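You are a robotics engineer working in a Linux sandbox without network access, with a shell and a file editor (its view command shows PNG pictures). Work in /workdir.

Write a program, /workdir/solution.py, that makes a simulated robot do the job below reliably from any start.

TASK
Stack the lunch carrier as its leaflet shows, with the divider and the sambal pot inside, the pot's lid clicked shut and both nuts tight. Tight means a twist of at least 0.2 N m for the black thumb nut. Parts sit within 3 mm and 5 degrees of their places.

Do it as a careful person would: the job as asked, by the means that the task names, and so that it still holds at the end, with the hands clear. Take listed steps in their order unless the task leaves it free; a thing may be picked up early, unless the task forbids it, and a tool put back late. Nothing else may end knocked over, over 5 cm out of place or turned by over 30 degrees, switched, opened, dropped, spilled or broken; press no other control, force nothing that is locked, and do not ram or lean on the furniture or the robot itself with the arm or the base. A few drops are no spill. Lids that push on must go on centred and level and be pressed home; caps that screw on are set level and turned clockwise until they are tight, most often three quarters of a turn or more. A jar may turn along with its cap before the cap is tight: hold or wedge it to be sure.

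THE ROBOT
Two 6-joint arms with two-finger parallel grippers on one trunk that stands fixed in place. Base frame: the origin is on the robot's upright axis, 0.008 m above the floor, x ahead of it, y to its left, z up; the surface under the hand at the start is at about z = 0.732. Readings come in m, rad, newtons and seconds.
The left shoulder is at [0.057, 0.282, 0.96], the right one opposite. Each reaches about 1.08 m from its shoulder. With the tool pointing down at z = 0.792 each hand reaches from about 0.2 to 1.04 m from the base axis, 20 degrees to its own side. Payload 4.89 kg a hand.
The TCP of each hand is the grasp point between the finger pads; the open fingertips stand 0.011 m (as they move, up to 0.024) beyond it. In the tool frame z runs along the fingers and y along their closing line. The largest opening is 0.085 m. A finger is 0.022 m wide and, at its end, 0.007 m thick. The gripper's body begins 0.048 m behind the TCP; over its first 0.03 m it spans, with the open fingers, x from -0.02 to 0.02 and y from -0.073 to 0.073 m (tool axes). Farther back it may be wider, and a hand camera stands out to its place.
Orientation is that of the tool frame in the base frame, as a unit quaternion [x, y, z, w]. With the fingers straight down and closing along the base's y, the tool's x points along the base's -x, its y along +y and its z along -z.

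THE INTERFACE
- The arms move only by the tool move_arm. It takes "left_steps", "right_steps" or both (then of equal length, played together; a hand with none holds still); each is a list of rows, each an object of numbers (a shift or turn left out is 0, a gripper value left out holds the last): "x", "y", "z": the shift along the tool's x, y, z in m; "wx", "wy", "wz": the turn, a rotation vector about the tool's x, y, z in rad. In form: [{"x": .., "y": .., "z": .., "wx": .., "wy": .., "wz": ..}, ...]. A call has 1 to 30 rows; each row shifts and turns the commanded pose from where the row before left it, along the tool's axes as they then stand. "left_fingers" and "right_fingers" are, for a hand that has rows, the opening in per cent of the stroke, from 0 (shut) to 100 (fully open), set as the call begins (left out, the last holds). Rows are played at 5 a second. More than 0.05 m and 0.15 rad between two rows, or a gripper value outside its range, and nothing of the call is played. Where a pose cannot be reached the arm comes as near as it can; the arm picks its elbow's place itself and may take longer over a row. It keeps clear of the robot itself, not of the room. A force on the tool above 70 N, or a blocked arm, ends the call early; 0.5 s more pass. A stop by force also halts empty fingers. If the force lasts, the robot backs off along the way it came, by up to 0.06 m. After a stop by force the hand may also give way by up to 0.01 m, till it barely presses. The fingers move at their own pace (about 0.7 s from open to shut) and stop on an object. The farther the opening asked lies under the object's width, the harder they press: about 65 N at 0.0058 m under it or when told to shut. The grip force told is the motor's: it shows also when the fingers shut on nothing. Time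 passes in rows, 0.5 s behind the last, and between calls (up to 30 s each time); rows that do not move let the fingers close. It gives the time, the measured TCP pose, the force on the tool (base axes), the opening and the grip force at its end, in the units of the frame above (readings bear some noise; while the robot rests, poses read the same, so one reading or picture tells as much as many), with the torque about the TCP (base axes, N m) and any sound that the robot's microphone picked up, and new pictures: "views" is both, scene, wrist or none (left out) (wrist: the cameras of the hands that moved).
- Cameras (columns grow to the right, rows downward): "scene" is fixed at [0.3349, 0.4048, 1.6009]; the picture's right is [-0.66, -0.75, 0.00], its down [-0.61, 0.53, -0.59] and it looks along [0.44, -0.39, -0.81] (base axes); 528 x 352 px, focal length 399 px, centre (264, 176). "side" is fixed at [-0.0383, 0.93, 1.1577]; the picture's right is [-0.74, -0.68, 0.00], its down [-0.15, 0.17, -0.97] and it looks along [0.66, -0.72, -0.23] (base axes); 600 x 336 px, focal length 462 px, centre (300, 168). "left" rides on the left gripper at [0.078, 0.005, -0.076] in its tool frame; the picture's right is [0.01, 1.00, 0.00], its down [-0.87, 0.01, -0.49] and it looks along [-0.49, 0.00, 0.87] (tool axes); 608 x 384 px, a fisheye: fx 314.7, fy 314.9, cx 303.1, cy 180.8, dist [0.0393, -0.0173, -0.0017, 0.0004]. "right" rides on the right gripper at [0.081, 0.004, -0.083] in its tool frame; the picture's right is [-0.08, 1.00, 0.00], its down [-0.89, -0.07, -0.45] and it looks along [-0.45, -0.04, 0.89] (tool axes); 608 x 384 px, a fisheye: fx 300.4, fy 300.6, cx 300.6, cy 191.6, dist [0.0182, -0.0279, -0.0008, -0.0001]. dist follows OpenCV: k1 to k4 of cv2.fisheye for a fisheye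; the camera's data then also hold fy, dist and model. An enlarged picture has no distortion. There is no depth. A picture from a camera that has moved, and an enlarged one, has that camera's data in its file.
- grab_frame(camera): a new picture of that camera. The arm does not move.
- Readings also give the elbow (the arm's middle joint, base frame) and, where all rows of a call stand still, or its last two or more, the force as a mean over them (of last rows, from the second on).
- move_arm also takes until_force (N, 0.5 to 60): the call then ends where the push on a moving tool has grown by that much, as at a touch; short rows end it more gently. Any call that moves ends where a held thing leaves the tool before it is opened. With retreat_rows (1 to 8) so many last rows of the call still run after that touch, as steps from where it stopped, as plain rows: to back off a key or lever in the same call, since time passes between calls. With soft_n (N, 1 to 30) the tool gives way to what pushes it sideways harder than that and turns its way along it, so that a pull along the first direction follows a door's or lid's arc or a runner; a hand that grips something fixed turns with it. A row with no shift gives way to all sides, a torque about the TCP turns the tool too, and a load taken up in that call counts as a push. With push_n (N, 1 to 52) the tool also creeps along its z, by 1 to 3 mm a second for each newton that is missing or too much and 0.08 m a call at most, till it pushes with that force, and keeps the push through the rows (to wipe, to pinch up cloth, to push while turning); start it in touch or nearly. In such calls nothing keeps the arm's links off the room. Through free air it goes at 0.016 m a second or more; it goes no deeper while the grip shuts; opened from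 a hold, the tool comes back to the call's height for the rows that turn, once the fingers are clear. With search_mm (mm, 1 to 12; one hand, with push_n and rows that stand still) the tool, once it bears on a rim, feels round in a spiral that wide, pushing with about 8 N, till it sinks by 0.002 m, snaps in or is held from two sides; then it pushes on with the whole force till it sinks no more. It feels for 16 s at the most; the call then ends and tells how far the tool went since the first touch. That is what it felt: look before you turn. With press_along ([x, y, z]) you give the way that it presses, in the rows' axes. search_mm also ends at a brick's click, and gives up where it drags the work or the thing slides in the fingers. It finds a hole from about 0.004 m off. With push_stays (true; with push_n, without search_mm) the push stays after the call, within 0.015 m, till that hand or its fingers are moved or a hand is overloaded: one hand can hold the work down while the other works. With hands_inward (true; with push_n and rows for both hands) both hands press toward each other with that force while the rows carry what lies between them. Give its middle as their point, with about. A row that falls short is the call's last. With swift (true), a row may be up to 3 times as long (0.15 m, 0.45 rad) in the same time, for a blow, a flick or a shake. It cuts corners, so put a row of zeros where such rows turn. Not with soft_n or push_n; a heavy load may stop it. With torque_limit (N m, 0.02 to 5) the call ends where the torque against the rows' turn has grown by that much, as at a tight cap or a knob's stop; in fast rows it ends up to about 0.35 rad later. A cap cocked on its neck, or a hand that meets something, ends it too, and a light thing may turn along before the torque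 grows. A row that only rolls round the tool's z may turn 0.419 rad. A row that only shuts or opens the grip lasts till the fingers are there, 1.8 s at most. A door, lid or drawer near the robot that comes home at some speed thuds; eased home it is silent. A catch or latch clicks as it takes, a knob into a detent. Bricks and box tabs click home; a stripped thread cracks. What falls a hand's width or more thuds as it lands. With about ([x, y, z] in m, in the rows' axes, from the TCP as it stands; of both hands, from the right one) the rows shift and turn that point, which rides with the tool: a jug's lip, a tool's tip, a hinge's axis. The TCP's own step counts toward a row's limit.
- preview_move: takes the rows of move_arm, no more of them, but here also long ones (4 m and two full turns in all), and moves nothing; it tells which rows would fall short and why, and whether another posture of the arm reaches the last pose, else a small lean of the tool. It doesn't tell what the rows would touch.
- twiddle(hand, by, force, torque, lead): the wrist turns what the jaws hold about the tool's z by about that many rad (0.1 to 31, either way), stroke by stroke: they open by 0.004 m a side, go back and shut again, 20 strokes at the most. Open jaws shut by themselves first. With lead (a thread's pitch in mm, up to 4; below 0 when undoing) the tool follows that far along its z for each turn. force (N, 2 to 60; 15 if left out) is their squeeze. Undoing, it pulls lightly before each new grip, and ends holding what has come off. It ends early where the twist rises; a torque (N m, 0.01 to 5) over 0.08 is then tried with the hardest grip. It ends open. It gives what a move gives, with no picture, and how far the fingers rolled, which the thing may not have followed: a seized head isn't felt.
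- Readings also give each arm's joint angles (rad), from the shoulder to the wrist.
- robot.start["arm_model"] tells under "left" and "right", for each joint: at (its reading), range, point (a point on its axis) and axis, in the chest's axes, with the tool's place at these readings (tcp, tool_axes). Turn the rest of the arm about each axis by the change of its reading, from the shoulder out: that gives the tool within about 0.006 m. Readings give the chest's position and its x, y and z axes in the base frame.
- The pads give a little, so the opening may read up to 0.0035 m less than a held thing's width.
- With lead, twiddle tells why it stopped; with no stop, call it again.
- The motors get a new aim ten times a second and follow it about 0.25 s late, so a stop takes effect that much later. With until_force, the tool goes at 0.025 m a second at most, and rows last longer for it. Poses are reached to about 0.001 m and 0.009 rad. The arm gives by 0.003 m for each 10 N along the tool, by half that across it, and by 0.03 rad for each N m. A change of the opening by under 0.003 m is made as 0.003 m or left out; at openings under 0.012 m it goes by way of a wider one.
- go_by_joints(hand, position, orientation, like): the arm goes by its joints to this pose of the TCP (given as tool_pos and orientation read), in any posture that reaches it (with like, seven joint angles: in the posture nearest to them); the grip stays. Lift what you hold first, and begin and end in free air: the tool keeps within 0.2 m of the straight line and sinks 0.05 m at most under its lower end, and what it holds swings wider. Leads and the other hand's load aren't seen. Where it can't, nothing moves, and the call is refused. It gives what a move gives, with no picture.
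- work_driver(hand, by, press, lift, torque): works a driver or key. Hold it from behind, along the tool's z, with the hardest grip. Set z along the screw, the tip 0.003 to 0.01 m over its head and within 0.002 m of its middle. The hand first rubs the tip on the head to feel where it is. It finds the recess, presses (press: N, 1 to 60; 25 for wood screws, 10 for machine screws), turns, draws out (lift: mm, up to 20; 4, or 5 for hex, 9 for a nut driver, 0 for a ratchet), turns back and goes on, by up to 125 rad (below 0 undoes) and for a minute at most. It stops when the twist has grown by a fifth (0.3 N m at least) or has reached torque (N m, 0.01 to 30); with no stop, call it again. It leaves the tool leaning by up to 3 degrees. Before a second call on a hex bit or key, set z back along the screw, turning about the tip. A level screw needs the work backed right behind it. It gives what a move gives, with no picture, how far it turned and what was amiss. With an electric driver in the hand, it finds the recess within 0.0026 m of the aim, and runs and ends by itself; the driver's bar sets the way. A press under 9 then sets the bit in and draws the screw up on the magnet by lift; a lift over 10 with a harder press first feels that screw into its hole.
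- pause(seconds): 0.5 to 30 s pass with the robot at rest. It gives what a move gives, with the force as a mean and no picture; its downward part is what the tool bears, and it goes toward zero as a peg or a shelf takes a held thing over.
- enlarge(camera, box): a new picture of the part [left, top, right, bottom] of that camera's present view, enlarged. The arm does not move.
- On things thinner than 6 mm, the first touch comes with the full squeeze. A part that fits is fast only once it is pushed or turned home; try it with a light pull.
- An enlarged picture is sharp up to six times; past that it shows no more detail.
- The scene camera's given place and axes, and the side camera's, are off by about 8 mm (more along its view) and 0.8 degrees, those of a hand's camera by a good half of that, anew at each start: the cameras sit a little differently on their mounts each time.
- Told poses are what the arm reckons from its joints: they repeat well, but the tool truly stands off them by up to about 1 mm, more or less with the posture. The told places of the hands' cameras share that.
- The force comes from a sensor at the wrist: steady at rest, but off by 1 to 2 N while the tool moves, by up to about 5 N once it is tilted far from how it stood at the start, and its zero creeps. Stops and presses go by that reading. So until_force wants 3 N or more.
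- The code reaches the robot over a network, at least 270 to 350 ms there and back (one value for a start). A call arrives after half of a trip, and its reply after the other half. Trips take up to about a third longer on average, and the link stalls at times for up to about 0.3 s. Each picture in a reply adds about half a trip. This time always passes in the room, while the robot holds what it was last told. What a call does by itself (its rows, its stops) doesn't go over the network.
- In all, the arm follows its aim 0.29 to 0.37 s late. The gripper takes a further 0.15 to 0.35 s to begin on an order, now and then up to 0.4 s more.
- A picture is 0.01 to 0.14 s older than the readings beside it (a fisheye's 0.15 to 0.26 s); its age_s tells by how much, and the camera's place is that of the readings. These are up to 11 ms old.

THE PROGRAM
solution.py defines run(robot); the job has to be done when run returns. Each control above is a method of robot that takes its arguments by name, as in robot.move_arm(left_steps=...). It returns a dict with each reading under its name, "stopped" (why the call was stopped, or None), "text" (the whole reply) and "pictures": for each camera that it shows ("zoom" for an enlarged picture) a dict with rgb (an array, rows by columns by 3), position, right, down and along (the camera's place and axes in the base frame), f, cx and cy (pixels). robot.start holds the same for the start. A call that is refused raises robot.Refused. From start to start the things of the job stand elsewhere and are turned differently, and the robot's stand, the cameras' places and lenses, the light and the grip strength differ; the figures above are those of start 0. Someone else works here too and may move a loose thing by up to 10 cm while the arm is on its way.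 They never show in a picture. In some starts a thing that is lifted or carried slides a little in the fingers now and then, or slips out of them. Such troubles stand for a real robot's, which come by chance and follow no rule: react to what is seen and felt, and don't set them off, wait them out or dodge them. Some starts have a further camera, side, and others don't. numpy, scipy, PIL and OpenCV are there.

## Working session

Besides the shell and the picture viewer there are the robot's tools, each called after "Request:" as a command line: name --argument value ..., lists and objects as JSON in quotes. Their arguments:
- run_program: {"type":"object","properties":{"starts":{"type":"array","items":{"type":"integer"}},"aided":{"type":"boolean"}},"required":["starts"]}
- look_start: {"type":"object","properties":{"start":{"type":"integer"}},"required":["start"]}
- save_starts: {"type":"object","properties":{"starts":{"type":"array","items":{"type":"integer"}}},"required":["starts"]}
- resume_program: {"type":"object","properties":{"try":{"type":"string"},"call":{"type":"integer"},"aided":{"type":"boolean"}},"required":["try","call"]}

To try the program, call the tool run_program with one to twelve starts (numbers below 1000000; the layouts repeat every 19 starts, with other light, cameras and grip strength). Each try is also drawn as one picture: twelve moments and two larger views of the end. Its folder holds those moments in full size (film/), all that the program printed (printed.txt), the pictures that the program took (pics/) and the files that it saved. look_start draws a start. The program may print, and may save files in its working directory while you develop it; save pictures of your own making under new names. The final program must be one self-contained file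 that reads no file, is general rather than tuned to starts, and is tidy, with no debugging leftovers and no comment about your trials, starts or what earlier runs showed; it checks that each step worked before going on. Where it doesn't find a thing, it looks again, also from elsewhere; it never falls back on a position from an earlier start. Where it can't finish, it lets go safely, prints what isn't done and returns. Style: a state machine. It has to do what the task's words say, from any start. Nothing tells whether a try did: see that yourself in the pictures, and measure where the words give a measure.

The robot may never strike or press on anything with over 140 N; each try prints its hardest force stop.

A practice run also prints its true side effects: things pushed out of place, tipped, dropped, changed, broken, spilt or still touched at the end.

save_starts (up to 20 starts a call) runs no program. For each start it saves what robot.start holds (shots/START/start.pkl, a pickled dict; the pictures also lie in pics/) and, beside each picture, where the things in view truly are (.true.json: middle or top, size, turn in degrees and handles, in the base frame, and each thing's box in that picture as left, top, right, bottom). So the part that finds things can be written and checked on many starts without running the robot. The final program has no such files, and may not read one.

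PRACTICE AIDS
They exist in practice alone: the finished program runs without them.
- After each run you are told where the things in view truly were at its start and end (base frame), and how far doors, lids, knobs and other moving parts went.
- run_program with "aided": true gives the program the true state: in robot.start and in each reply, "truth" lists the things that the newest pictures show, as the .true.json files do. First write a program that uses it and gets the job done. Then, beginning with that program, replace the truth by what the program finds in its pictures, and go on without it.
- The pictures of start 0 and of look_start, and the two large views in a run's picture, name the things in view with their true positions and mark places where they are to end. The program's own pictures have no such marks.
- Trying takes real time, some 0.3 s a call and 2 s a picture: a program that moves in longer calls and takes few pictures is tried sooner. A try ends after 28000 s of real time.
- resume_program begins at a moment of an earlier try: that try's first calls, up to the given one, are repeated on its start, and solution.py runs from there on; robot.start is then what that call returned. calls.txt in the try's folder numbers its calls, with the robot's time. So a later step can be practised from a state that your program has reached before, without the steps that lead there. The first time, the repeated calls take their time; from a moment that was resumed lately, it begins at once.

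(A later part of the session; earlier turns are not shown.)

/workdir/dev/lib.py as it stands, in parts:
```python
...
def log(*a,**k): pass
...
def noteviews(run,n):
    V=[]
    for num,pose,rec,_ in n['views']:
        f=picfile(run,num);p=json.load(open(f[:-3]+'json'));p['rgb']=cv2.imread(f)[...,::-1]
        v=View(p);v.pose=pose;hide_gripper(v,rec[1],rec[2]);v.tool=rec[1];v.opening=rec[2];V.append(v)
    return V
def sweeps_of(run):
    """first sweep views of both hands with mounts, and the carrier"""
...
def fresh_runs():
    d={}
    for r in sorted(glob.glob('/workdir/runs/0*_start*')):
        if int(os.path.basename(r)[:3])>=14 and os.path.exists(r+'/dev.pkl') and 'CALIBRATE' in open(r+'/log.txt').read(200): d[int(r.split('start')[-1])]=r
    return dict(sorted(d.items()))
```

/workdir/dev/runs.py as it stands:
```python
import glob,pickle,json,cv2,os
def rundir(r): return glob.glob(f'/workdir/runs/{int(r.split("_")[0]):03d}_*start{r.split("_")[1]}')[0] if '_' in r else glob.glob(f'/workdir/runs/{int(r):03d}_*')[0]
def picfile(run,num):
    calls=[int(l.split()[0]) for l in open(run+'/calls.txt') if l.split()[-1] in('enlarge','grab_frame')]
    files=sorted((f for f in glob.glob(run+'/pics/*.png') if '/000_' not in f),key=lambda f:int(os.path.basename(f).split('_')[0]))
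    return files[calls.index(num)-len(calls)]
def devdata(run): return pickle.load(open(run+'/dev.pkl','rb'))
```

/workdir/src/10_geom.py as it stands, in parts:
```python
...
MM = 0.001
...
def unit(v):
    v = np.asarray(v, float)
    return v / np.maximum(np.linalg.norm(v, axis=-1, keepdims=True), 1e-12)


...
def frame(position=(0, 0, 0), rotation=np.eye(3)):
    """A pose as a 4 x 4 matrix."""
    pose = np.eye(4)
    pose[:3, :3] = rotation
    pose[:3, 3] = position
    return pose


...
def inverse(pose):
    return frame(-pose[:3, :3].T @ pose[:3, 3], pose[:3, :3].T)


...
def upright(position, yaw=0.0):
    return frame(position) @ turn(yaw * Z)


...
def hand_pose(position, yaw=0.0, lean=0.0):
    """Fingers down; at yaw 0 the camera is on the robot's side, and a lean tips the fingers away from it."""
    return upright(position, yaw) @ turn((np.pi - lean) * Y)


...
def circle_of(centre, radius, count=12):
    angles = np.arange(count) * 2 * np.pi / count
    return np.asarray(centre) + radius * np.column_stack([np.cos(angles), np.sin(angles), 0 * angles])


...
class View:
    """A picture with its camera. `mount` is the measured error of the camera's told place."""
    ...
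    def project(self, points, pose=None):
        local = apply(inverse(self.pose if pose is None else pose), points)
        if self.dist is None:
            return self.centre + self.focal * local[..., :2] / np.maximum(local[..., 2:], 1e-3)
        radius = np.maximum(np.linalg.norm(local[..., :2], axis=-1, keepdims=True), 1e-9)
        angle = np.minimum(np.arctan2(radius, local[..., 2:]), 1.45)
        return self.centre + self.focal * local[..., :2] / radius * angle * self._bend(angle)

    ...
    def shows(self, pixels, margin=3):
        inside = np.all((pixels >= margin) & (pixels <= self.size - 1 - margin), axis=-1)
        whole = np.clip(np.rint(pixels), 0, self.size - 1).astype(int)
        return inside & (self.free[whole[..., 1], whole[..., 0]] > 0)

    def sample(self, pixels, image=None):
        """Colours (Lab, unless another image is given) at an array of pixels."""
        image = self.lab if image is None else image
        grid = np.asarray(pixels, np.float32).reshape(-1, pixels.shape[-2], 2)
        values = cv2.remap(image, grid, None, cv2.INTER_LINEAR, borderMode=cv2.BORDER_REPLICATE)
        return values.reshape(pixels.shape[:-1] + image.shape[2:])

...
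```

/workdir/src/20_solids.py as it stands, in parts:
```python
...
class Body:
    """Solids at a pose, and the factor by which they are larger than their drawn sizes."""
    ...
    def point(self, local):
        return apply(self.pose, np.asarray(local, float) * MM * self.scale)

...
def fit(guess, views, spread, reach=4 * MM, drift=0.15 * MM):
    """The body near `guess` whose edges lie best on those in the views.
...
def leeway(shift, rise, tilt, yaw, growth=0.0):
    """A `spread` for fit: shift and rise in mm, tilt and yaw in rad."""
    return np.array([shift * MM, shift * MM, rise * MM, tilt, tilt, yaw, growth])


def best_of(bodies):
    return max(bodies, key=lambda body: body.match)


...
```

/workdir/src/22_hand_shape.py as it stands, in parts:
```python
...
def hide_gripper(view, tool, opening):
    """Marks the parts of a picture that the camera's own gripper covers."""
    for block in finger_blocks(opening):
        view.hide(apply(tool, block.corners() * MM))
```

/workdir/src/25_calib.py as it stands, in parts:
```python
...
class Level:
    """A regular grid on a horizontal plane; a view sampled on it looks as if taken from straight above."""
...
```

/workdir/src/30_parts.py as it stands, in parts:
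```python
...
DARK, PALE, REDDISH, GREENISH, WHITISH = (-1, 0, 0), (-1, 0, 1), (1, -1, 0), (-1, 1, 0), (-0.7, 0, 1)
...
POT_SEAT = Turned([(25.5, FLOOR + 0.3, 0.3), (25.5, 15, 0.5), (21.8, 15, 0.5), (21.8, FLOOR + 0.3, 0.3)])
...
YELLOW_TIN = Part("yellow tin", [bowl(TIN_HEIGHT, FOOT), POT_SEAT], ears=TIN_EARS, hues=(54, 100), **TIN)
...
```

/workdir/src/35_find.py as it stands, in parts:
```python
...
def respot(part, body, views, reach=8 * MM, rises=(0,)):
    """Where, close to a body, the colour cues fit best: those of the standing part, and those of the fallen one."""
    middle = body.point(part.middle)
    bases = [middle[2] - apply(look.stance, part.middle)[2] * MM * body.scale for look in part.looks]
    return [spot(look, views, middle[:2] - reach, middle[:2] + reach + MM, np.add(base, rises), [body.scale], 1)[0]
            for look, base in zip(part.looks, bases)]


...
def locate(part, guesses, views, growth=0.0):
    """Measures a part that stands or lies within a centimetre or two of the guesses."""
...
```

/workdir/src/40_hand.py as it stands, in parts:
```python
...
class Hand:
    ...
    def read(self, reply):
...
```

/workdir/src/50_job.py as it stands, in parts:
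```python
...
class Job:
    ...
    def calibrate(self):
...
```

Request:
run_program --starts '[100,101,102,103,104,105,106,107,108,109,110,111]'

```text
start 100: the program ran to its end; ended at 1388 s after 601 calls; force stops 0; side effects: none; picture: runs/025_start100/film.png
truly, at the start (base frame, m): green tin middle [0.742, 0.056, 0.828], turned 87.0 degrees; blue divider middle [0.873, -0.358, 0.764], turned 98.0 degrees; yellow tin middle [0.606, 0.253, 0.772], turned 45.0 degrees; sambal pot middle [0.626, -0.106, 0.752], turned 93.0 degrees; red tin middle [0.824, 0.31, 0.772], turned -15.0 degrees; green lid middle [0.838, -0.164, 0.755], turned 145.0 degrees; carrying handle middle [0.716, -0.218, 0.771], turned 105.0 degrees; orange lid middle [0.671, -0.236, 0.747], turned 2.0 degrees; black thumb nut middle [0.6, -0.341, 0.738], turned -86.0 degrees; black thumb nut middle [0.735, -0.339, 0.749], turned -174.0 degrees; tin board middle [0.739, 0.282, 0.736], turned -84.0 degrees; lid board middle [0.778, -0.241, 0.743], turned -77.0 degrees
truly, at the end (base frame, m): green tin middle [0.742, 0.054, 0.828], turned 83.0 degrees; blue divider middle [0.742, 0.054, 0.757], turned 83.0 degrees; yellow tin middle [0.742, 0.055, 0.814], turned 83.0 degrees; sambal pot middle [0.742, 0.054, 0.808], turned 179.0 degrees; red tin middle [0.742, 0.055, 0.869], turned 83.0 degrees; green lid middle [0.742, 0.054, 0.907], turned 84.0 degrees; carrying handle middle [0.743, 0.054, 0.932], turned -97.0 degrees; orange lid middle [0.742, 0.054, 0.824], turned -45.0 degrees; black thumb nut middle [0.733, -0.025, 0.915], turned 20.0 degrees; black thumb nut middle [0.752, 0.133, 0.915], turned 145.0 degrees; checked tea towel middle [0.732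, 0.587, 0.753], its own corners [[0.704, 0.658, 0.731], [0.819, 0.654, 0.731], [0.735, 0.526, 0.731], [0.597, 0.558, 0.731]], 21% lying open
insert: the divider was stopped 7 mm over its seat
find_part: the red tin isn't where it was seen

start 101: the program ran to its end; ended at 775 s after 353 calls; force stops 0; side effects: none; picture: runs/025_start101/film.png
truly, at the start (base frame, m): green tin middle [0.784, -0.062, 0.843], turned 167.0 degrees; blue divider middle [0.712, -0.476, 0.782], turned 69.0 degrees; yellow tin middle [0.657, 0.189, 0.79], turned -71.0 degrees; sambal pot middle [0.606, -0.127, 0.765], turned 60.0 degrees; red tin middle [0.865, 0.164, 0.79], turned -87.0 degrees; green lid middle [0.75, -0.32, 0.773], turned 12.0 degrees; carrying handle middle [0.65, -0.279, 0.788], turned 61.0 degrees; orange lid middle [0.564, -0.267, 0.766], turned 67.0 degrees; black thumb nut middle [0.55, -0.315, 0.768], turned -165.0 degrees; black thumb nut middle [0.53, -0.419, 0.768], turned -153.0 degrees; lid board middle [0.682, -0.342, 0.762], turned -103.0 degrees; tin board middle [0.796, 0.164, 0.755], turned -101.0 degrees
truly, at the end (base frame, m): green tin middle [0.784, -0.062, 0.843], turned 167.0 degrees; blue divider middle [0.784, -0.061, 0.776], turned 167.0 degrees; yellow tin middle [0.657, 0.189, 0.79], turned -71.0 degrees; sambal pot middle [0.606, -0.127, 0.765], turned 60.0 degrees; red tin middle [0.865, 0.164, 0.79], turned -87.0 degrees; green lid middle [0.75, -0.32, 0.773], turned 12.0 degrees; carrying handle middle [0.65, -0.279, 0.788], turned 61.0 degrees; orange lid middle [0.564, -0.267, 0.766], turned 67.0 degrees; black thumb nut middle [0.55, -0.315, 0.768], turned -165.0 degrees; black thumb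 nut middle [0.53, -0.419, 0.768], turned -153.0 degrees; lid board middle [0.682, -0.342, 0.762], turned -103.0 degrees
find_part: the yellow tin isn't where it was seen
find_part: the yellow tin isn't where it was seen
find_part: the yellow tin isn't where it was seen
find_part: the yellow tin isn't where it was seen
find_part: the yellow tin isn't where it was seen
find_part: the yellow tin isn't where it was seen
find_part: the yellow tin isn't where it was seen
find_part: the yellow tin isn't where it was seen
find_part: the yellow tin isn't where it was seen
find_part: the yellow tin isn't where it was seen
find_part: the yellow tin isn't where it was seen
find_part: the yellow tin isn't where it was seen
find_part: the yellow tin isn't where it was seen
not done: fit the yellow tin, fit the sambal pot, fit the orange lid, fit the red tin, fit the green lid, fit the handle, fit the thumb nut, fit the thumb nut, start the thumb nut, tighten the thumb nut, tighten the thumb nut

start 102: the program ran to its end; ended at 1226 s after 530 calls; force stops 0; side effects: none; picture: runs/025_start102/film.png
truly, at the start (base frame, m): green tin middle [0.668, 0.026, 0.833], turned -98.0 degrees; blue divider middle [0.813, -0.323, 0.768], turned -79.0 degrees; yellow tin middle [0.735, 0.328, 0.775], turned 153.0 degrees; sambal pot middle [0.57, -0.048, 0.751], turned -127.0 degrees; red tin middle [0.548, 0.253, 0.775], turned -31.0 degrees; green lid middle [0.785, -0.18, 0.759], turned 93.0 degrees; carrying handle middle [0.558, -0.176, 0.772], turned 40.0 degrees; orange lid middle [0.709, -0.315, 0.752], turned 179.0 degrees; black thumb nut middle [0.592, -0.289, 0.753], turned -149.0 degrees; black thumb nut middle [0.512, -0.321, 0.743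], turned -36.0 degrees; tin board middle [0.678, 0.276, 0.739], turned -71.0 degrees; lid board middle [0.716, -0.221, 0.747], turned -78.0 degrees; checked tea towel middle [0.703, 0.586, 0.757], its own corners [[0.679, 0.659, 0.736], [0.794, 0.647, 0.736], [0.702, 0.525, 0.736], [0.566, 0.566, 0.736]], 21% lying open
truly, at the end (base frame, m): green tin middle [0.67, 0.026, 0.833], turned -98.0 degrees; blue divider middle [0.669, 0.026, 0.762], turned -98.0 degrees; yellow tin middle [0.67, 0.026, 0.819], turned -99.0 degrees; sambal pot middle [0.669, 0.027, 0.813], turned -135.0 degrees; red tin middle [0.67, 0.026, 0.874], turned 81.0 degrees; green lid middle [0.671, 0.026, 0.913], turned 82.0 degrees; carrying handle middle [0.671, 0.026, 0.938], turned 82.0 degrees; orange lid middle [0.669, 0.027, 0.829], turned -150.0 degrees; black thumb nut middle [0.681, 0.105, 0.921], turned 126.0 degrees; black thumb nut middle [0.658, -0.053, 0.92], turned 52.0 degrees; checked tea towel middle [0.703, 0.586, 0.757], its own corners [[0.679, 0.659, 0.736], [0.794, 0.647, 0.736], [0.702, 0.525, 0.736], [0.566, 0.566, 0.736]], 21% lying open; lid board middle [0.716, -0.222, 0.747], turned -78.0 degrees; tin board middle [0.677, 0.276, 0.739], turned -71.0 degrees

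start 103: the program ran to its end; ended at 1368 s after 615 calls; force stops 0; side effects: none; picture: runs/025_start103/film.png
truly, at the start (base frame, m): green tin middle [0.727, 0.029, 0.832], turned 25.0 degrees; blue divider middle [0.813, -0.262, 0.775], turned 95.0 degrees; yellow tin middle [0.706, 0.33, 0.783], turned 172.0 degrees; sambal pot middle [0.578, 0.06, 0.759], turned 151.0 degrees; red tin middle [0.509, 0.284, 0.783], turned 134.0 degrees; green lid middle [0.805, -0.166, 0.766], turned 13.0 degrees; carrying handle middle [0.669, -0.167, 0.781], turned 102.0 degrees; orange lid middle [0.621, -0.237, 0.76], turned 49.0 degrees; black thumb nut middle [0.68, -0.273, 0.761], turned -13.0 degrees; black thumb nut middle [0.599, -0.29, 0.752], turned -6.0 degrees; tin board middle [0.628, 0.297, 0.75], turned -82.0 degrees; lid board middle [0.739, -0.199, 0.756], turned -74.0 degrees
truly, at the end (base frame, m): green tin middle [0.73, 0.029, 0.832], turned 21.0 degrees; blue divider middle [0.729, 0.028, 0.769], turned 21.0 degrees; yellow tin middle [0.729, 0.028, 0.82], turned -159.0 degrees; sambal pot middle [0.729, 0.029, 0.814], turned 122.0 degrees; red tin middle [0.729, 0.028, 0.869], turned -159.0 degrees; green lid middle [0.73, 0.029, 0.903], turned 21.0 degrees; carrying handle middle [0.729, 0.028, 0.926], turned -159.0 degrees; orange lid middle [0.729, 0.029, 0.828], turned 30.0 degrees; black thumb nut middle [0.796, 0.054, 0.91], turned -93.0 degrees; black thumb nut middle [0.663, 0.003, 0.91], turned 74.0 degrees; checked tea towel middle [0.63, 0.603, 0.767], its own corners [[0.597, 0.672, 0.746], [0.713, 0.674, 0.746], [0.636, 0.542, 0.746], [0.496, 0.567, 0.746]], 21% lying open; tin board middle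 [0.628, 0.297, 0.75], turned -82.0 degrees; lid board middle [0.739, -0.199, 0.756], turned -74.0 degrees
lift: the right arm was stopped in row 5 (right hand): the held thing left the tool; the commanded pose is now the measured one
align: the handle has slid in the fingers
lift: the right arm was stopped in row 7 (right hand): the held thing left the tool; the commanded pose is now the measured one
carry: the right arm was stopped in row 5 (right hand): the held thing left the tool; the commanded pose is now the measured one

start 104: the program ran to its end; ended at 1321 s after 572 calls; force stops 0; side effects: none; picture: runs/025_start104/film.png
truly, at the start (base frame, m): green tin middle [0.73, 0.043, 0.835], turned -173.0 degrees; blue divider middle [0.828, -0.293, 0.771], turned 92.0 degrees; yellow tin middle [0.763, 0.37, 0.778], turned 98.0 degrees; sambal pot middle [0.534, 0.145, 0.754], turned -87.0 degrees; red tin middle [0.555, 0.341, 0.778], turned -168.0 degrees; green lid middle [0.777, -0.161, 0.762], turned 1.0 degrees; carrying handle middle [0.656, -0.176, 0.778], turned -72.0 degrees; orange lid middle [0.579, -0.237, 0.754], turned 36.0 degrees; black thumb nut middle [0.556, -0.335, 0.745], turned 25.0 degrees; black thumb nut middle [0.523, -0.281, 0.745], turned 112.0 degrees; tin board middle [0.682, 0.372, 0.742], turned -76.0 degrees; lid board middle [0.71, -0.22, 0.75], turned -72.0 degrees; checked tea towel middle [0.683, 0.619, 0.76], its own corners [[0.657, 0.691, 0.738], [0.772, 0.683, 0.738], [0.684, 0.558, 0.738], [0.546, 0.595, 0.738]], 21% lying open
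truly, at the end (base frame, m): green tin middle [0.732, 0.044, 0.835], turned -178.0 degrees; blue divider middle [0.733, 0.043, 0.764], turned 2.0 degrees; yellow tin middle [0.731, 0.044, 0.821], turned -178.0 degrees; sambal pot middle [0.731, 0.044, 0.815], turned -105.0 degrees; red tin middle [0.732, 0.044, 0.876], turned -178.0 degrees; green lid middle [0.733, 0.044, 0.914], turned 2.0 degrees; carrying handle middle [0.732, 0.043, 0.94], turned 2.0 degrees; orange lid middle [0.731, 0.044, 0.831], turned 15.0 degrees; black thumb nut middle [0.653, 0.041, 0.922], turned 178.0 degrees; black thumb nut middle [0.812, 0.047, 0.922], turned 109.0 degrees; tin board middle [0.682, 0.372, 0.742], turned -76.0 degrees; checked tea towel middle [0.683, 0.619, 0.76], its own corners [[0.657, 0.691, 0.738], [0.772, 0.683, 0.738], [0.684, 0.558, 0.738], [0.546, 0.595, 0.738]], 21% lying open; lid board middle [0.71, -0.22, 0.75], turned -72.0 degrees
pick: the thumb nut has been moved

start 105: the program ran to its end; ended at 636 s after 334 calls; force stops 0; side effects: none; picture: runs/025_start105/film.png
truly, at the start (base frame, m): green tin middle [0.748, -0.045, 0.826], turned 53.0 degrees; blue divider middle [0.917, -0.368, 0.77], turned 81.0 degrees; yellow tin middle [0.853, 0.222, 0.777], turned -147.0 degrees; sambal pot middle [0.652, -0.139, 0.755], turned 109.0 degrees; red tin middle [0.665, 0.284, 0.777], turned -151.0 degrees; green lid middle [0.92, -0.25, 0.762], turned 40.0 degrees; carrying handle middle [0.805, -0.264, 0.776], turned -114.0 degrees; orange lid middle [0.758, -0.257, 0.756], turned 118.0 degrees; black thumb nut middle [0.68, -0.318, 0.748], turned 74.0 degrees; black thumb nut middle [0.793, -0.359, 0.757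], turned -91.0 degrees; lid board middle [0.846, -0.292, 0.752], turned -85.0 degrees; tin board middle [0.762, 0.212, 0.746], turned -87.0 degrees
truly, at the end (base frame, m): green tin middle [0.748, -0.045, 0.826], turned 53.0 degrees; blue divider middle [0.747, -0.045, 0.764], turned 53.0 degrees; yellow tin middle [0.748, -0.046, 0.814], turned -127.0 degrees; sambal pot middle [0.748, -0.046, 0.809], turned 102.0 degrees; red tin middle [0.665, 0.283, 0.777], turned -161.0 degrees; green lid middle [0.92, -0.25, 0.762], turned 40.0 degrees; carrying handle middle [0.805, -0.264, 0.776], turned -114.0 degrees; orange lid middle [0.748, -0.046, 0.822], turned 120.0 degrees; black thumb nut middle [0.68, -0.318, 0.748], turned 74.0 degrees; black thumb nut middle [0.793, -0.359, 0.757], turned -91.0 degrees; checked tea towel middle [0.725, 0.528, 0.763], its own corners [[0.689, 0.596, 0.742], [0.804, 0.603, 0.742], [0.734, 0.467, 0.742], [0.592, 0.486, 0.742]], 21% lying open
insert: the red tin was stopped 40 mm over its seat
insert: the red tin was stopped 40 mm over its seat
insert: the red tin was stopped 40 mm over its seat
insert: the red tin was stopped 41 mm over its seat
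insert: the red tin was stopped 40 mm over its seat
insert: the red tin was stopped 41 mm over its seat
insert: the red tin was stopped 40 mm over its seat
insert: the red tin was stopped 40 mm over its seat
insert: the red tin was stopped 40 mm over its seat
insert: the red tin was stopped 40 mm over its seat
insert: the red tin was stopped 40 mm over its seat
insert: the red tin was stopped 40 mm over its seat
align: the red tin has slid in the fingers
not done: fit the red tin, fit the green lid, fit the handle, fit the thumb nut, fit the thumb nut, start the thumb nut, tighten the thumb nut, tighten the thumb nut

start 106: the program ran to its end; ended at 1316 s after 563 calls; force stops 0; side effects: none; picture: runs/025_start106/film.png
truly, at the start (base frame, m): green tin middle [0.83, -0.03, 0.842], turned -51.0 degrees; blue divider middle [0.974, -0.34, 0.779], turned 112.0 degrees; yellow tin middle [0.81, 0.316, 0.786], turned 159.0 degrees; sambal pot middle [0.679, -0.007, 0.763], turned 21.0 degrees; red tin middle [0.621, 0.188, 0.786], turned -153.0 degrees; green lid middle [0.946, -0.236, 0.77], turned -21.0 degrees; carrying handle middle [0.832, -0.255, 0.786], turned 112.0 degrees; orange lid middle [0.772, -0.272, 0.763], turned 20.0 degrees; black thumb nut middle [0.856, -0.375, 0.765], turned 52.0 degrees; black thumb nut middle [0.714, -0.347, 0.754], turned 157.0 degrees; tin board middle [0.741, 0.227, 0.751], turned -73.0 degrees; checked tea towel middle [0.672, 0.524, 0.769], its own corners [[0.632, 0.589, 0.747], [0.746, 0.605, 0.747], [0.686, 0.464, 0.747], [0.544, 0.472, 0.747]], 21% lying open
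truly, at the end (base frame, m): green tin middle [0.803, -0.031, 0.842], turned -55.0 degrees; blue divider middle [0.803, -0.032, 0.773], turned 125.0 degrees; yellow tin middle [0.804, -0.032, 0.829], turned 126.0 degrees; sambal pot middle [0.803, -0.032, 0.823], turned 17.0 degrees; red tin middle [0.803, -0.032, 0.883], turned 126.0 degrees; green lid middle [0.803, -0.032, 0.92], turned -55.0 degrees; carrying handle middle [0.804, -0.031, 0.945], turned 125.0 degrees; orange lid middle [0.803, -0.032, 0.838], turned 15.0 degrees; black thumb nut middle [0.758, 0.032, 0.928], turned -162.0 degrees; black thumb nut middle [0.848, -0.095, 0.928], turned 119.0 degrees; checked tea towel middle [0.672, 0.524, 0.769], its own corners [[0.632, 0.589, 0.747], [0.746, 0.605, 0.747], [0.686, 0.464, 0.747], [0.544, 0.472, 0.747]], 21% lying open

start 107: the program ran to its end; ended at 1344 s after 555 calls; force stops 0; side effects: none; picture: runs/025_start107/film.png
truly, at the start (base frame, m): green tin middle [0.736, 0.059, 0.841], turned 87.0 degrees; blue divider middle [0.817, -0.338, 0.776], turned 92.0 degrees; yellow tin middle [0.771, 0.333, 0.784], turned -18.0 degrees; sambal pot middle [0.591, -0.025, 0.759], turned 144.0 degrees; red tin middle [0.636, 0.264, 0.784], turned -60.0 degrees; green lid middle [0.825, -0.159, 0.767], turned 38.0 degrees; carrying handle middle [0.714, -0.173, 0.783], turned 104.0 degrees; orange lid middle [0.626, -0.141, 0.76], turned 107.0 degrees; black thumb nut middle [0.568, -0.356, 0.75], turned -5.0 degrees; black thumb nut middle [0.607, -0.245, 0.761], turned -154.0 degrees; tin board middle [0.702, 0.305, 0.748], turned -71.0 degrees; lid board middle [0.738, -0.22, 0.755], turned -88.0 degrees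; lunch carrier leaflet middle [0.989, 0.058, 0.875], turned -88.0 degrees; checked tea towel middle [0.718, 0.603, 0.765], its own corners [[0.693, 0.675, 0.743], [0.808, 0.665, 0.743], [0.717, 0.542, 0.743], [0.581, 0.582, 0.743]], 21% lying open
truly, at the end (base frame, m): green tin middle [0.738, 0.06, 0.841], turned 86.0 degrees; blue divider middle [0.736, 0.059, 0.77], turned 86.0 degrees; yellow tin middle [0.738, 0.06, 0.827], turned 86.0 degrees; sambal pot middle [0.738, 0.06, 0.821], turned 171.0 degrees; red tin middle [0.737, 0.061, 0.883], turned 86.0 degrees; green lid middle [0.738, 0.06, 0.921], turned 86.0 degrees; carrying handle middle [0.739, 0.06, 0.947], turned -95.0 degrees; orange lid middle [0.738, 0.06, 0.837], turned 142.0 degrees; black thumb nut middle [0.744, 0.14, 0.929], turned 70.0 degrees; black thumb nut middle [0.731, -0.02, 0.929], turned 70.0 degrees; checked tea towel middle [0.718, 0.603, 0.765], its own corners [[0.693, 0.675, 0.743], [0.808, 0.665, 0.743], [0.717, 0.542, 0.743], [0.581, 0.582, 0.743]], 21% lying open; tin board middle [0.702, 0.305, 0.748], turned -71.0 degrees; lid board middle [0.738, -0.22, 0.755], turned -88.0 degrees

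start 108: the program ran to its end; ended at 1304 s after 555 calls; force stops 0; side effects: none; picture: runs/025_start108/film.png
truly, at the start (base frame, m): green tin middle [0.767, 0.044, 0.836], turned -117.0 degrees; blue divider middle [0.88, -0.299, 0.778], turned 103.0 degrees; yellow tin middle [0.54, 0.252, 0.786], turned 68.0 degrees; sambal pot middle [0.604, 0.008, 0.762], turned 115.0 degrees; red tin middle [0.752, 0.307, 0.786], turned -78.0 degrees; green lid middle [0.857, -0.149, 0.769], turned -10.0 degrees; carrying handle middle [0.757, -0.193, 0.784], turned 129.0 degrees; orange lid middle [0.654, -0.166, 0.762], turned -153.0 degrees; black thumb nut middle [0.631, -0.274, 0.754], turned -165.0 degrees; black thumb nut middle [0.704, -0.331, 0.764], turned 41.0 degrees; tin board middle [0.671, 0.29, 0.752], turned -78.0 degrees; lunch carrier leaflet middle [0.994, 0.098, 0.88], turned -79.0 degrees; lid board middle [0.792, -0.222, 0.759], turned -77.0 degrees
truly, at the end (base frame, m): green tin middle [0.767, 0.043, 0.836], turned -119.0 degrees; blue divider middle [0.768, 0.043, 0.772], turned 61.0 degrees; yellow tin middle [0.767, 0.043, 0.824], turned -119.0 degrees; sambal pot middle [0.767, 0.043, 0.818], turned 127.0 degrees; red tin middle [0.767, 0.043, 0.874], turned -119.0 degrees; green lid middle [0.767, 0.043, 0.909], turned -119.0 degrees; carrying handle middle [0.768, 0.043, 0.933], turned -120.0 degrees; orange lid middle [0.767, 0.043, 0.833], turned -142.0 degrees; black thumb nut middle [0.803, 0.107, 0.917], turned -157.0 degrees; black thumb nut middle [0.732, -0.02, 0.916], turned -155.0 degrees; checked tea towel middle [0.642, 0.595, 0.769], its own corners [[0.606, 0.663, 0.748], [0.721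, 0.67, 0.748], [0.651, 0.535, 0.748], [0.509, 0.553, 0.748]], 21% lying open; tin board middle [0.671, 0.29, 0.752], turned -78.0 degrees
lift: the right arm was stopped in row 1 (right hand): the held thing left the tool; the commanded pose is now the measured one

start 109: the program ran to its end; ended at 1251 s after 544 calls; force stops 0; side effects: none; picture: runs/025_start109/film.png
truly, at the start (base frame, m): green tin middle [0.611, 0.052, 0.824], turned -78.0 degrees; blue divider middle [0.742, -0.351, 0.765], turned 108.0 degrees; yellow tin middle [0.528, 0.276, 0.773], turned -30.0 degrees; sambal pot middle [0.504, -0.024, 0.75], turned 107.0 degrees; red tin middle [0.681, 0.305, 0.773], turned -98.0 degrees; green lid middle [0.773, -0.201, 0.757], turned -143.0 degrees; carrying handle middle [0.648, -0.197, 0.771], turned 102.0 degrees; orange lid middle [0.577, -0.179, 0.75], turned 29.0 degrees; black thumb nut middle [0.625, -0.312, 0.752], turned -82.0 degrees; black thumb nut middle [0.486, -0.266, 0.742], turned -45.0 degrees; lid board middle [0.687, -0.256, 0.746], turned -90.0 degrees; tin board middle [0.6, 0.306, 0.74], turned -81.0 degrees; checked tea towel middle [0.625, 0.582, 0.757], its own corners [[0.596, 0.653, 0.736], [0.711, 0.649, 0.736], [0.628, 0.521, 0.736], [0.489, 0.553, 0.736]], 21% lying open; lunch carrier leaflet middle [0.928, 0.054, 0.867], turned -85.0 degrees
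truly, at the end (base frame, m): green tin middle [0.613, 0.051, 0.824], turned -83.0 degrees; blue divider middle [0.612, 0.05, 0.759], turned 97.0 degrees; yellow tin middle [0.613, 0.05, 0.811], turned -82.0 degrees; sambal pot middle [0.612, 0.05, 0.806], turned 84.0 degrees; red tin middle [0.614, 0.05, 0.861], turned 98.0 degrees; green lid middle [0.614, 0.05, 0.896], turned -83.0 degrees; carrying handle middle [0.614, 0.05, 0.919], turned 97.0 degrees; orange lid middle [0.612, 0.05, 0.82], turned 1.0 degrees; black thumb nut middle [0.623, -0.021, 0.903], turned -154.0 degrees; black thumb nut middle [0.604, 0.122, 0.903], turned 95.0 degrees; checked tea towel middle [0.625, 0.582, 0.757], its own corners [[0.596, 0.653, 0.736], [0.711, 0.649, 0.736], [0.628, 0.521, 0.736], [0.489, 0.553, 0.736]], 21% lying open; tin board middle [0.6, 0.306, 0.74], turned -81.0 degrees; lid board middle [0.687, -0.256, 0.746], turned -90.0 degrees
carry: the right arm was stopped in row 9 (right hand): the held thing left the tool; the commanded pose is now the measured one

start 110: the program ran to its end; ended at 1297 s after 551 calls; force stops 0; side effects: none; picture: runs/025_start110/film.png
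truly, at the start (base frame, m): green tin middle [0.811, -0.006, 0.822], turned 62.0 degrees; blue divider middle [0.826, -0.329, 0.764], turned 105.0 degrees; yellow tin middle [0.674, 0.286, 0.771], turned -171.0 degrees; sambal pot middle [0.572, 0.04, 0.749], turned -91.0 degrees; red tin middle [0.856, 0.271, 0.771], turned -13.0 degrees; green lid middle [0.783, -0.197, 0.756], turned -164.0 degrees; carrying handle middle [0.678, -0.237, 0.77], turned 101.0 degrees; orange lid middle [0.622, -0.251, 0.749], turned 126.0 degrees; black thumb nut middle [0.535, -0.245, 0.741], turned -76.0 degrees; black thumb nut middle [0.589, -0.32, 0.741], turned 81.0 degrees; lid board middle [0.744, -0.261, 0.745], turned -79.0 degrees; tin board middle [0.77, 0.268, 0.739], turned -94.0 degrees
truly, at the end (base frame, m): green tin middle [0.811, -0.005, 0.822], turned 61.0 degrees; blue divider middle [0.81, -0.004, 0.758], turned 61.0 degrees; yellow tin middle [0.812, -0.005, 0.81], turned -119.0 degrees; sambal pot middle [0.812, -0.006, 0.804], turned -90.0 degrees; red tin middle [0.812, -0.004, 0.86], turned 61.0 degrees; green lid middle [0.811, -0.004, 0.894], turned -119.0 degrees; carrying handle middle [0.812, -0.006, 0.918], turned -119.0 degrees; orange lid middle [0.812, -0.006, 0.818], turned 140.0 degrees; black thumb nut middle [0.846, 0.058, 0.902], turned -162.0 degrees; black thumb nut middle [0.776, -0.068, 0.902], turned 123.0 degrees; lid board middle [0.744, -0.261, 0.745], turned -79.0 degrees

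start 111: the program ran to its end; ended at 1763 s after 713 calls; force stops 0; side effects: none; picture: runs/025_start111/film.png
truly, at the start (base frame, m): green tin middle [0.772, 0.076, 0.838], turned 93.0 degrees; blue divider middle [0.864, -0.311, 0.778], turned 103.0 degrees; yellow tin middle [0.593, 0.268, 0.785], turned 121.0 degrees; sambal pot middle [0.572, -0.042, 0.762], turned 157.0 degrees; red tin middle [0.797, 0.342, 0.785], turned -119.0 degrees; green lid middle [0.851, -0.137, 0.769], turned -65.0 degrees; carrying handle middle [0.715, -0.156, 0.784], turned 86.0 degrees; orange lid middle [0.643, -0.144, 0.762], turned 43.0 degrees; black thumb nut middle [0.729, -0.311, 0.764], turned -108.0 degrees; black thumb nut middle [0.612, -0.263, 0.754], turned 32.0 degrees; tin board middle [0.725, 0.307, 0.751], turned -81.0 degrees; lid board middle [0.782, -0.202, 0.758], turned -75.0 degrees
truly, at the end (base frame, m): green tin middle [0.772, 0.075, 0.838], turned 93.0 degrees; blue divider middle [0.771, 0.076, 0.772], turned 93.0 degrees; yellow tin middle [0.773, 0.075, 0.825], turned 93.0 degrees; sambal pot middle [0.773, 0.075, 0.819], turned 131.0 degrees; red tin middle [0.773, 0.075, 0.876], turned 93.0 degrees; green lid middle [0.772, 0.077, 0.912], turned -87.0 degrees; carrying handle middle [0.772, 0.075, 0.936], turned 93.0 degrees; orange lid middle [0.773, 0.075, 0.834], turned 17.0 degrees; black thumb nut middle [0.771, -0.32, 0.764], turned -145.0 degrees; black thumb nut middle [0.776, 0.001, 0.927], turned -46.0 degrees; checked tea towel middle [0.709, 0.627, 0.769], its own corners [[0.679, 0.697, 0.747], [0.794, 0.696, 0.747], [0.714, 0.566, 0.747], [0.574, 0.595, 0.747]], 21% lying open; tin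 board middle [0.725, 0.307, 0.751], turned -81.0 degrees
pick: the sambal pot has been moved
lift: the right arm was stopped in row 7 (right hand): the held thing left the tool; the commanded pose is now the measured one
find_part: the thumb nut isn't where it was seen
find_part: the thumb nut isn't where it was seen
find_part: the thumb nut isn't where it was seen
find_part: the thumb nut isn't where it was seen
find_part: the thumb nut isn't where it was seen
find_part: the thumb nut isn't where it was seen
find_part: the thumb nut isn't where it was seen
find_part: the thumb nut isn't where it was seen
find_part: the thumb nut isn't where it was seen
find_part: the thumb nut isn't where it was seen
find_part: the thumb nut isn't where it was seen
find_part: the thumb nut isn't where it was seen
not done: fit the thumb nut, start the thumb nut, tighten the thumb nut, tighten the thumb nut
```

```bash
cd /workdir && . dev/env; ls runs/025_start101; ls runs/025_start101/pics | grep png | sort -n | sed -n '30,62p' | tr '\n' ' '; cat dev/mont.py
```

```text
calls.txt
film
film.png
pics
printed.txt
solution.py
069_zoom.png 073_zoom.png 076_zoom.png 078_zoom.png 081_zoom.png 082_zoom.png 086_zoom.png 093_zoom.png 096_zoom.png 101_zoom.png 103_zoom.png 106_zoom.png 108_zoom.png 112_zoom.png 114_zoom.png 117_left.png 119_left.png 121_left.png 123_left.png 127_zoom.png 129_zoom.png 132_zoom.png 134_zoom.png 138_zoom.png 140_zoom.png 142_left.png 144_left.png 147_left.png 149_left.png 152_zoom.png 154_zoom.png 157_zoom.png 159_zoom.png import sys,cv2,numpy as np
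def mont(ims,out,cols=3,w=500,h=None,labels=None):
    L=[]
    for i,im in enumerate(ims):
        if isinstance(im,str): im=cv2.imread(im)
        if h is None: h=int(w*im.shape[0]/im.shape[1])
        s=min(w/im.shape[1],h/im.shape[0]); r=cv2.resize(im,None,fx=s,fy=s,interpolation=cv2.INTER_AREA if s<1 else cv2.INTER_CUBIC)[:h,:w]
        t=np.zeros((h,w,3),np.uint8); t[:r.shape[0],:r.shape[1]]=r
        if labels: cv2.putText(t,str(labels[i]),(3,14),0,0.5,(0,0,0),3);cv2.putText(t,str(labels[i]),(3,14),0,0.5,(0,255,255),1)
        L.append(t)
    while len(L)%cols: L.append(np.zeros_like(L[0]))
    cv2.imwrite(out,np.vstack([np.hstack(L[i:i+cols]) for i in range(0,len(L),cols)]))
if __name__=='__main__':
    mont(sys.argv[4:],sys.argv[1],int(sys.argv[2]),int(sys.argv[3]),labels=[a.split('/')[-1] for a in sys.argv[4:]])
```

```bash
cd /workdir && . dev/env && mkdir -p /tmp/v && P=runs/025_start101/pics; python dev/mont.py /tmp/v/a.png 3 400 $P/{101_zoom,103_zoom,106_zoom,108_zoom,117_left,119_left,121_left,127_zoom,132_zoom}.png
```

```text
(no output)
```

View /tmp/v/a.png

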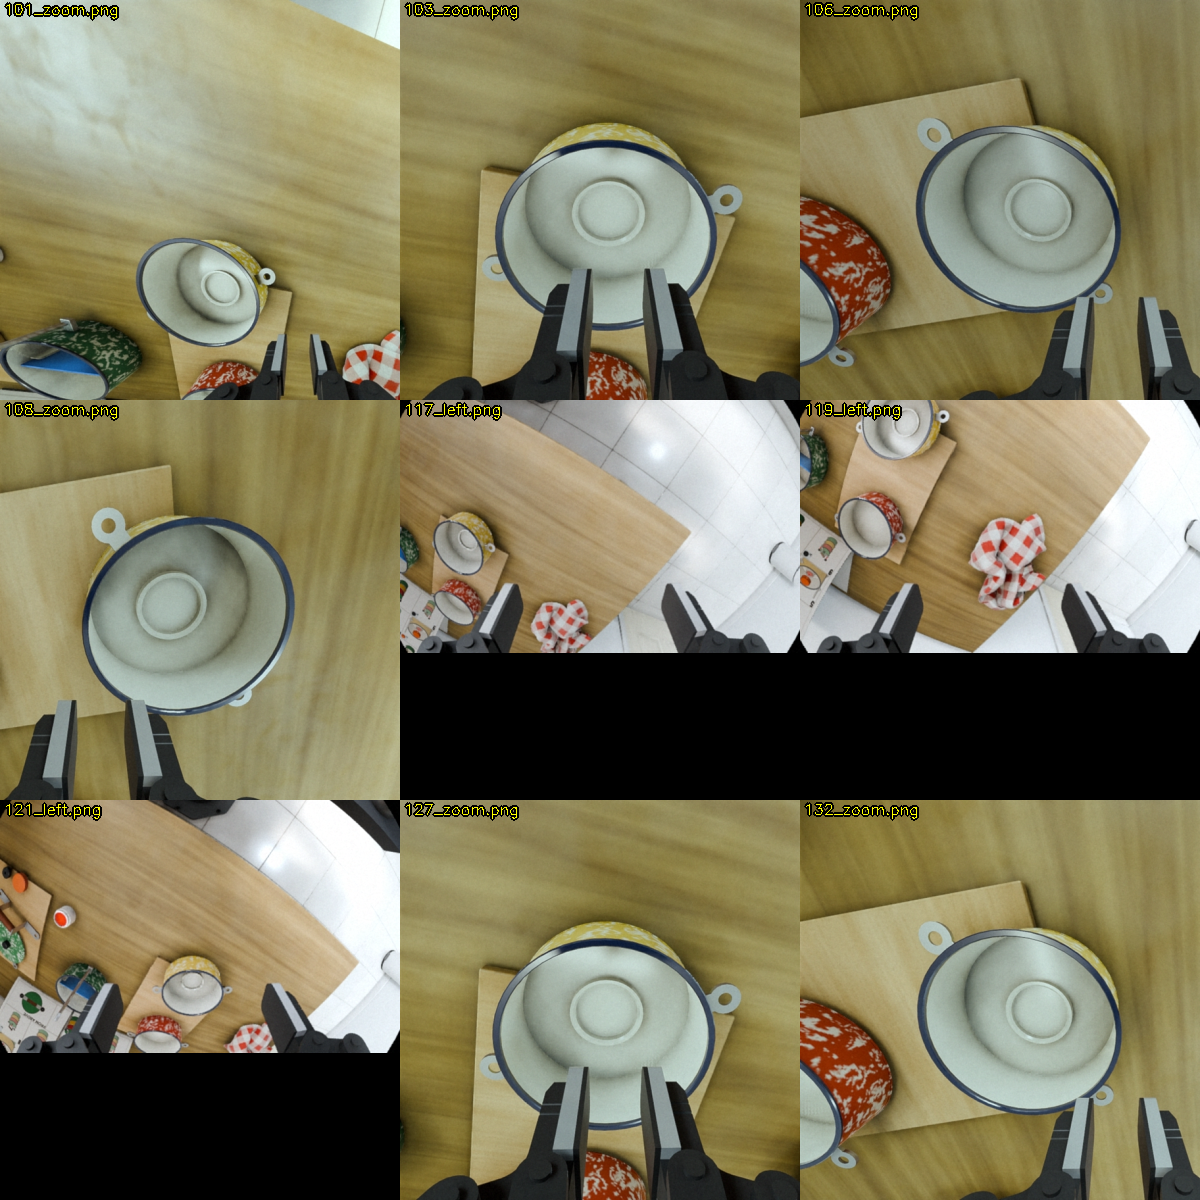

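```bash
cd /workdir && . dev/env && cat >> dev/lib.py <<'E'
def rawpic(run,n,kind='zoom'):
    f=glob.glob(f'{run}/pics/{n:03d}_{kind}.png')[0];p=json.load(open(f[:-3]+'json'));p['rgb']=cv2.imread(f)[...,::-1];return p
def piclist(run): return sorted((int(os.path.basename(f).split('_')[0]),os.path.basename(f).split('_')[1][:-4]) for f in glob.glob(run+'/pics/*.png') if '/000_' not in f)
def final_calib(run):
    """brackets and mounts of a run made with the final build"""
    f=f'/tmp/cal_{os.path.basename(run)}.pkl'
    if os.path.exists(f): return pickle.load(open(f,'rb'))
    L=piclist(run);out={}
    for h,P in (('left',L[:9]),('right',L[9:18])):
        side=1 if h=='left' else -1;V=[View(rawpic(run,*p)) for p in P]
        tools=[hand_pose((.68,.04*side,1.01),y) for y in (-.55,-1.6,1.6,.55)]
        B=[inverse(t)@v.told for t,v in zip(tools,V[5:])]
        br=frame(np.mean([b[:3,3] for b in B],0),Rotation.from_matrix([b[:3,:3] for b in B]).mean().as_matrix())
        for i,v in enumerate(V):
            if i!=4: hide_gripper(v,v.told@inverse(br),.0855)
        st=np.array([.68,.04*side,1.01])
        out[h]=(br,calibrate(V[5:]+V[:4],Level(st-.3,st+.3,.75,.7*MM),V[4],V[4].told@inverse(br)))
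    pickle.dump(out,open(f,'wb'));return out
def finalviews(run,h,nums,opening,kind='zoom'):
    br,M=final_calib(run)[h];V=[View(rawpic(run,n,kind),M) for n in nums]
    for v in V: v.tool=v.told@inverse(br);hide_gripper(v,v.tool,opening)
    return V
E
cat > dev/t_hue.py <<'E'
from lib import *
def hues(tin,views):
    angles, heights = np.meshgrid(np.radians(np.arange(0, 360, 3)), np.arange(14, 48, 3))
    points = tin.point(np.column_stack([62.3 * np.cos(angles.ravel()), 62.3 * np.sin(angles.ravel()), heights.ravel()]))
    outward = unit((points - tin.position) * [1, 1, 0]);a=np.zeros(2);b=np.zeros(2)
    inside=tin.point(np.vstack([circle_of(55*Z,r,24) for r in (30,40,50)]))
    for view in views:
        pixels = view.project(points);w=np.maximum(np.sum(outward * unit(view.eye - points), axis=1)-.1,0)*view.shows(pixels)
        tint = view.sample(pixels)[:, 1:];a+=(w*np.linalg.norm(tint,axis=1))@tint
        ip=view.project(inside);ip=ip[view.shows(ip)]
        if len(ip)<10: continue
        white=np.median(view.sample(ip,view.rgb),axis=0)
        t=np.log((view.sample(pixels,view.rgb)+12.)/(white+12))@np.array([(1,-1,0),(0,1,-1)]).T
        b+=(w*np.linalg.norm(t,axis=1))@t
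    return [round(np.degrees(np.arctan2(t[1],t[0]))) for t in (a,b)]
r='runs/025_start101';V=finalviews(r,'left',[101,103,106,108],.019)
g=Body(YELLOW_TIN.solids,upright((.657,.189,.761)),1.017);b=locate(YELLOW_TIN,[g],V[:2]);print(b.match,best_of(respot(YELLOW_TIN,b,V[:2])).match,hues(b,V[:2]),hues(b,V))
R={}
for s,r in fresh_runs().items():
    D=devdata(r);sw,car=sweeps_of(r);sw_all=sw['left']+sw['right']
    R.setdefault('green raw',[]).append(hues(car,sw_all))
    for st,nm in ((1,'yellow'),(4,'red')):
        n=[n for n in D['notes'] if n['tag']=='part' and n['step']==st and n['match']>.55]
        if n:
            n=n[0];b=Body([],n['pose'],n['scale']);R.setdefault(nm+' zoom',[]).append(hues(b,noteviews(r,n)));R.setdefault(nm+' raw',[]).append(hues(b,sw['left']))
for k,v in R.items(): v=np.sort(v,0);print(k,len(v),'old',v[:3,0],v[-3:,0],'new',v[:3,1],v[-3:,1])
E
python dev/t_hue.py
```

```text
0.7418187845652869 0.7466357946395874 [100, 79] [101, 79]
green raw 51 old [115 117 117] [148 151 153] new [113 119 119] [151 154 155]
yellow zoom 43 old [63 67 68] [91 93 93] new [61 62 62] [83 83 83]
yellow raw 43 old [71 72 72] [97 97 99] new [62 67 68] [82 82 83]
red zoom 42 old [32 32 33] [52 52 52] new [-1  2  4] [49 49 56]
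red raw 42 old [24 27 28] [52 53 54] new [-4 -1  0] [42 43 45]
```

```bash
cd /workdir && . dev/env && python - <<'E'
s=open('dev/t_hue.py').read()
a=s.index('def hues');b=s.index("r='runs/025")
s=s[:a]+'''def hues(tin,views):
    wall=tin.point(np.vstack([circle_of(z*Z,62.3,120) for z in range(14,48,3)]))
    outward = unit((wall - tin.position) * [1, 1, 0]);T=[];W=[]
    inside=tin.point(np.vstack([circle_of(55*Z,r,24) for r in (30,40,50)]))
    for view in views:
        pixels = view.project(wall);w=np.maximum(np.sum(outward * unit(view.eye - wall), axis=1)-.1,0)*view.shows(pixels)
        ip=view.project(inside);ip=ip[view.shows(ip)]
        if len(ip)<10: continue
        white=np.median(view.sample(ip,view.rgb),axis=0)
        t=np.log((view.sample(pixels,view.rgb)+12.)/(white+12));t0=np.log(view.sample(pixels,view.rgb)+12.)
        T.append([t0@REDDISH,t@REDDISH]);W.append([w*np.ptp(t0,axis=1)**2,w*np.ptp(t,axis=1)**2])
    return np.round(np.average(np.hstack(T),1,np.hstack(W)+1e-9),2)
'''+s[b:]
open('dev/t_hue.py','w').write(s)
E
python dev/t_hue.py
```

```text
0.7418187845652869 0.7466357946395874 [0.07 0.15] [0.07 0.15]
green raw 51 old [-0.47 -0.47 -0.46] [-0.14 -0.08 -0.08] new [-0.55 -0.54 -0.53] [-0.2  -0.2  -0.18]
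yellow zoom 43 old [0.07 0.09 0.11] [0.36 0.37 0.45] new [0.08 0.09 0.09] [0.29 0.3  0.31]
yellow raw 43 old [0.08 0.09 0.11] [0.37 0.39 0.41] new [0.1  0.11 0.11] [0.31 0.31 0.34]
red zoom 42 old [0.4  0.56 0.63] [1.33 1.41 1.46] new [0.36 0.53 0.61] [1.33 1.38 1.44]
red raw 42 old [0.48 0.5  0.51] [1.05 1.1  1.23] new [0.46 0.49 0.52] [1.01 1.03 1.21]
```

```bash
cd /workdir && . dev/env && python - <<'E'
s=open('dev/t_hue.py').read()
s=s.replace("T.append([t0@REDDISH,t@REDDISH]);W.append([w*np.ptp(t0,axis=1)**2,w*np.ptp(t,axis=1)**2])","T.append([t@REDDISH,t@REDDISH]);W.append([w*w*(t@REDDISH)**2]*2)")
s=s.replace("return np.round(np.average(np.hstack(T),1,np.hstack(W)+1e-9),2)","return np.round([np.average(np.hstack(T),1,np.hstack(W)+1e-9)[0],fit(Body([POT_SEAT],tin.pose,tin.scale),views,leeway(.5,.5,0,0),1.5*MM).match],2)")
open('dev/t_hue.py','w').write(s)
E
python dev/t_hue.py
```

```text
0.7418187845652869 0.7466357946395874 [0.14 0.63] [0.14 0.64]
green raw 51 old [-0.6  -0.6  -0.59] [-0.28 -0.26 -0.24] new [0.06 0.06 0.06] [0.16 0.17 0.18]
yellow zoom 43 old [0.08 0.08 0.08] [0.27 0.29 0.3 ] new [0.41 0.42 0.56] [0.73 0.74 0.75]
yellow raw 43 old [0.09 0.09 0.11] [0.3 0.3 0.3] new [0.22 0.34 0.34] [0.63 0.65 0.66]
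red zoom 42 old [0.37 0.55 0.61] [1.31 1.43 1.49] new [0. 0. 0.] [0.02 0.02 0.02]
red raw 42 old [0.42 0.47 0.47] [1.02 1.1  1.24] new [0. 0. 0.] [0.15 0.15 0.16]
```

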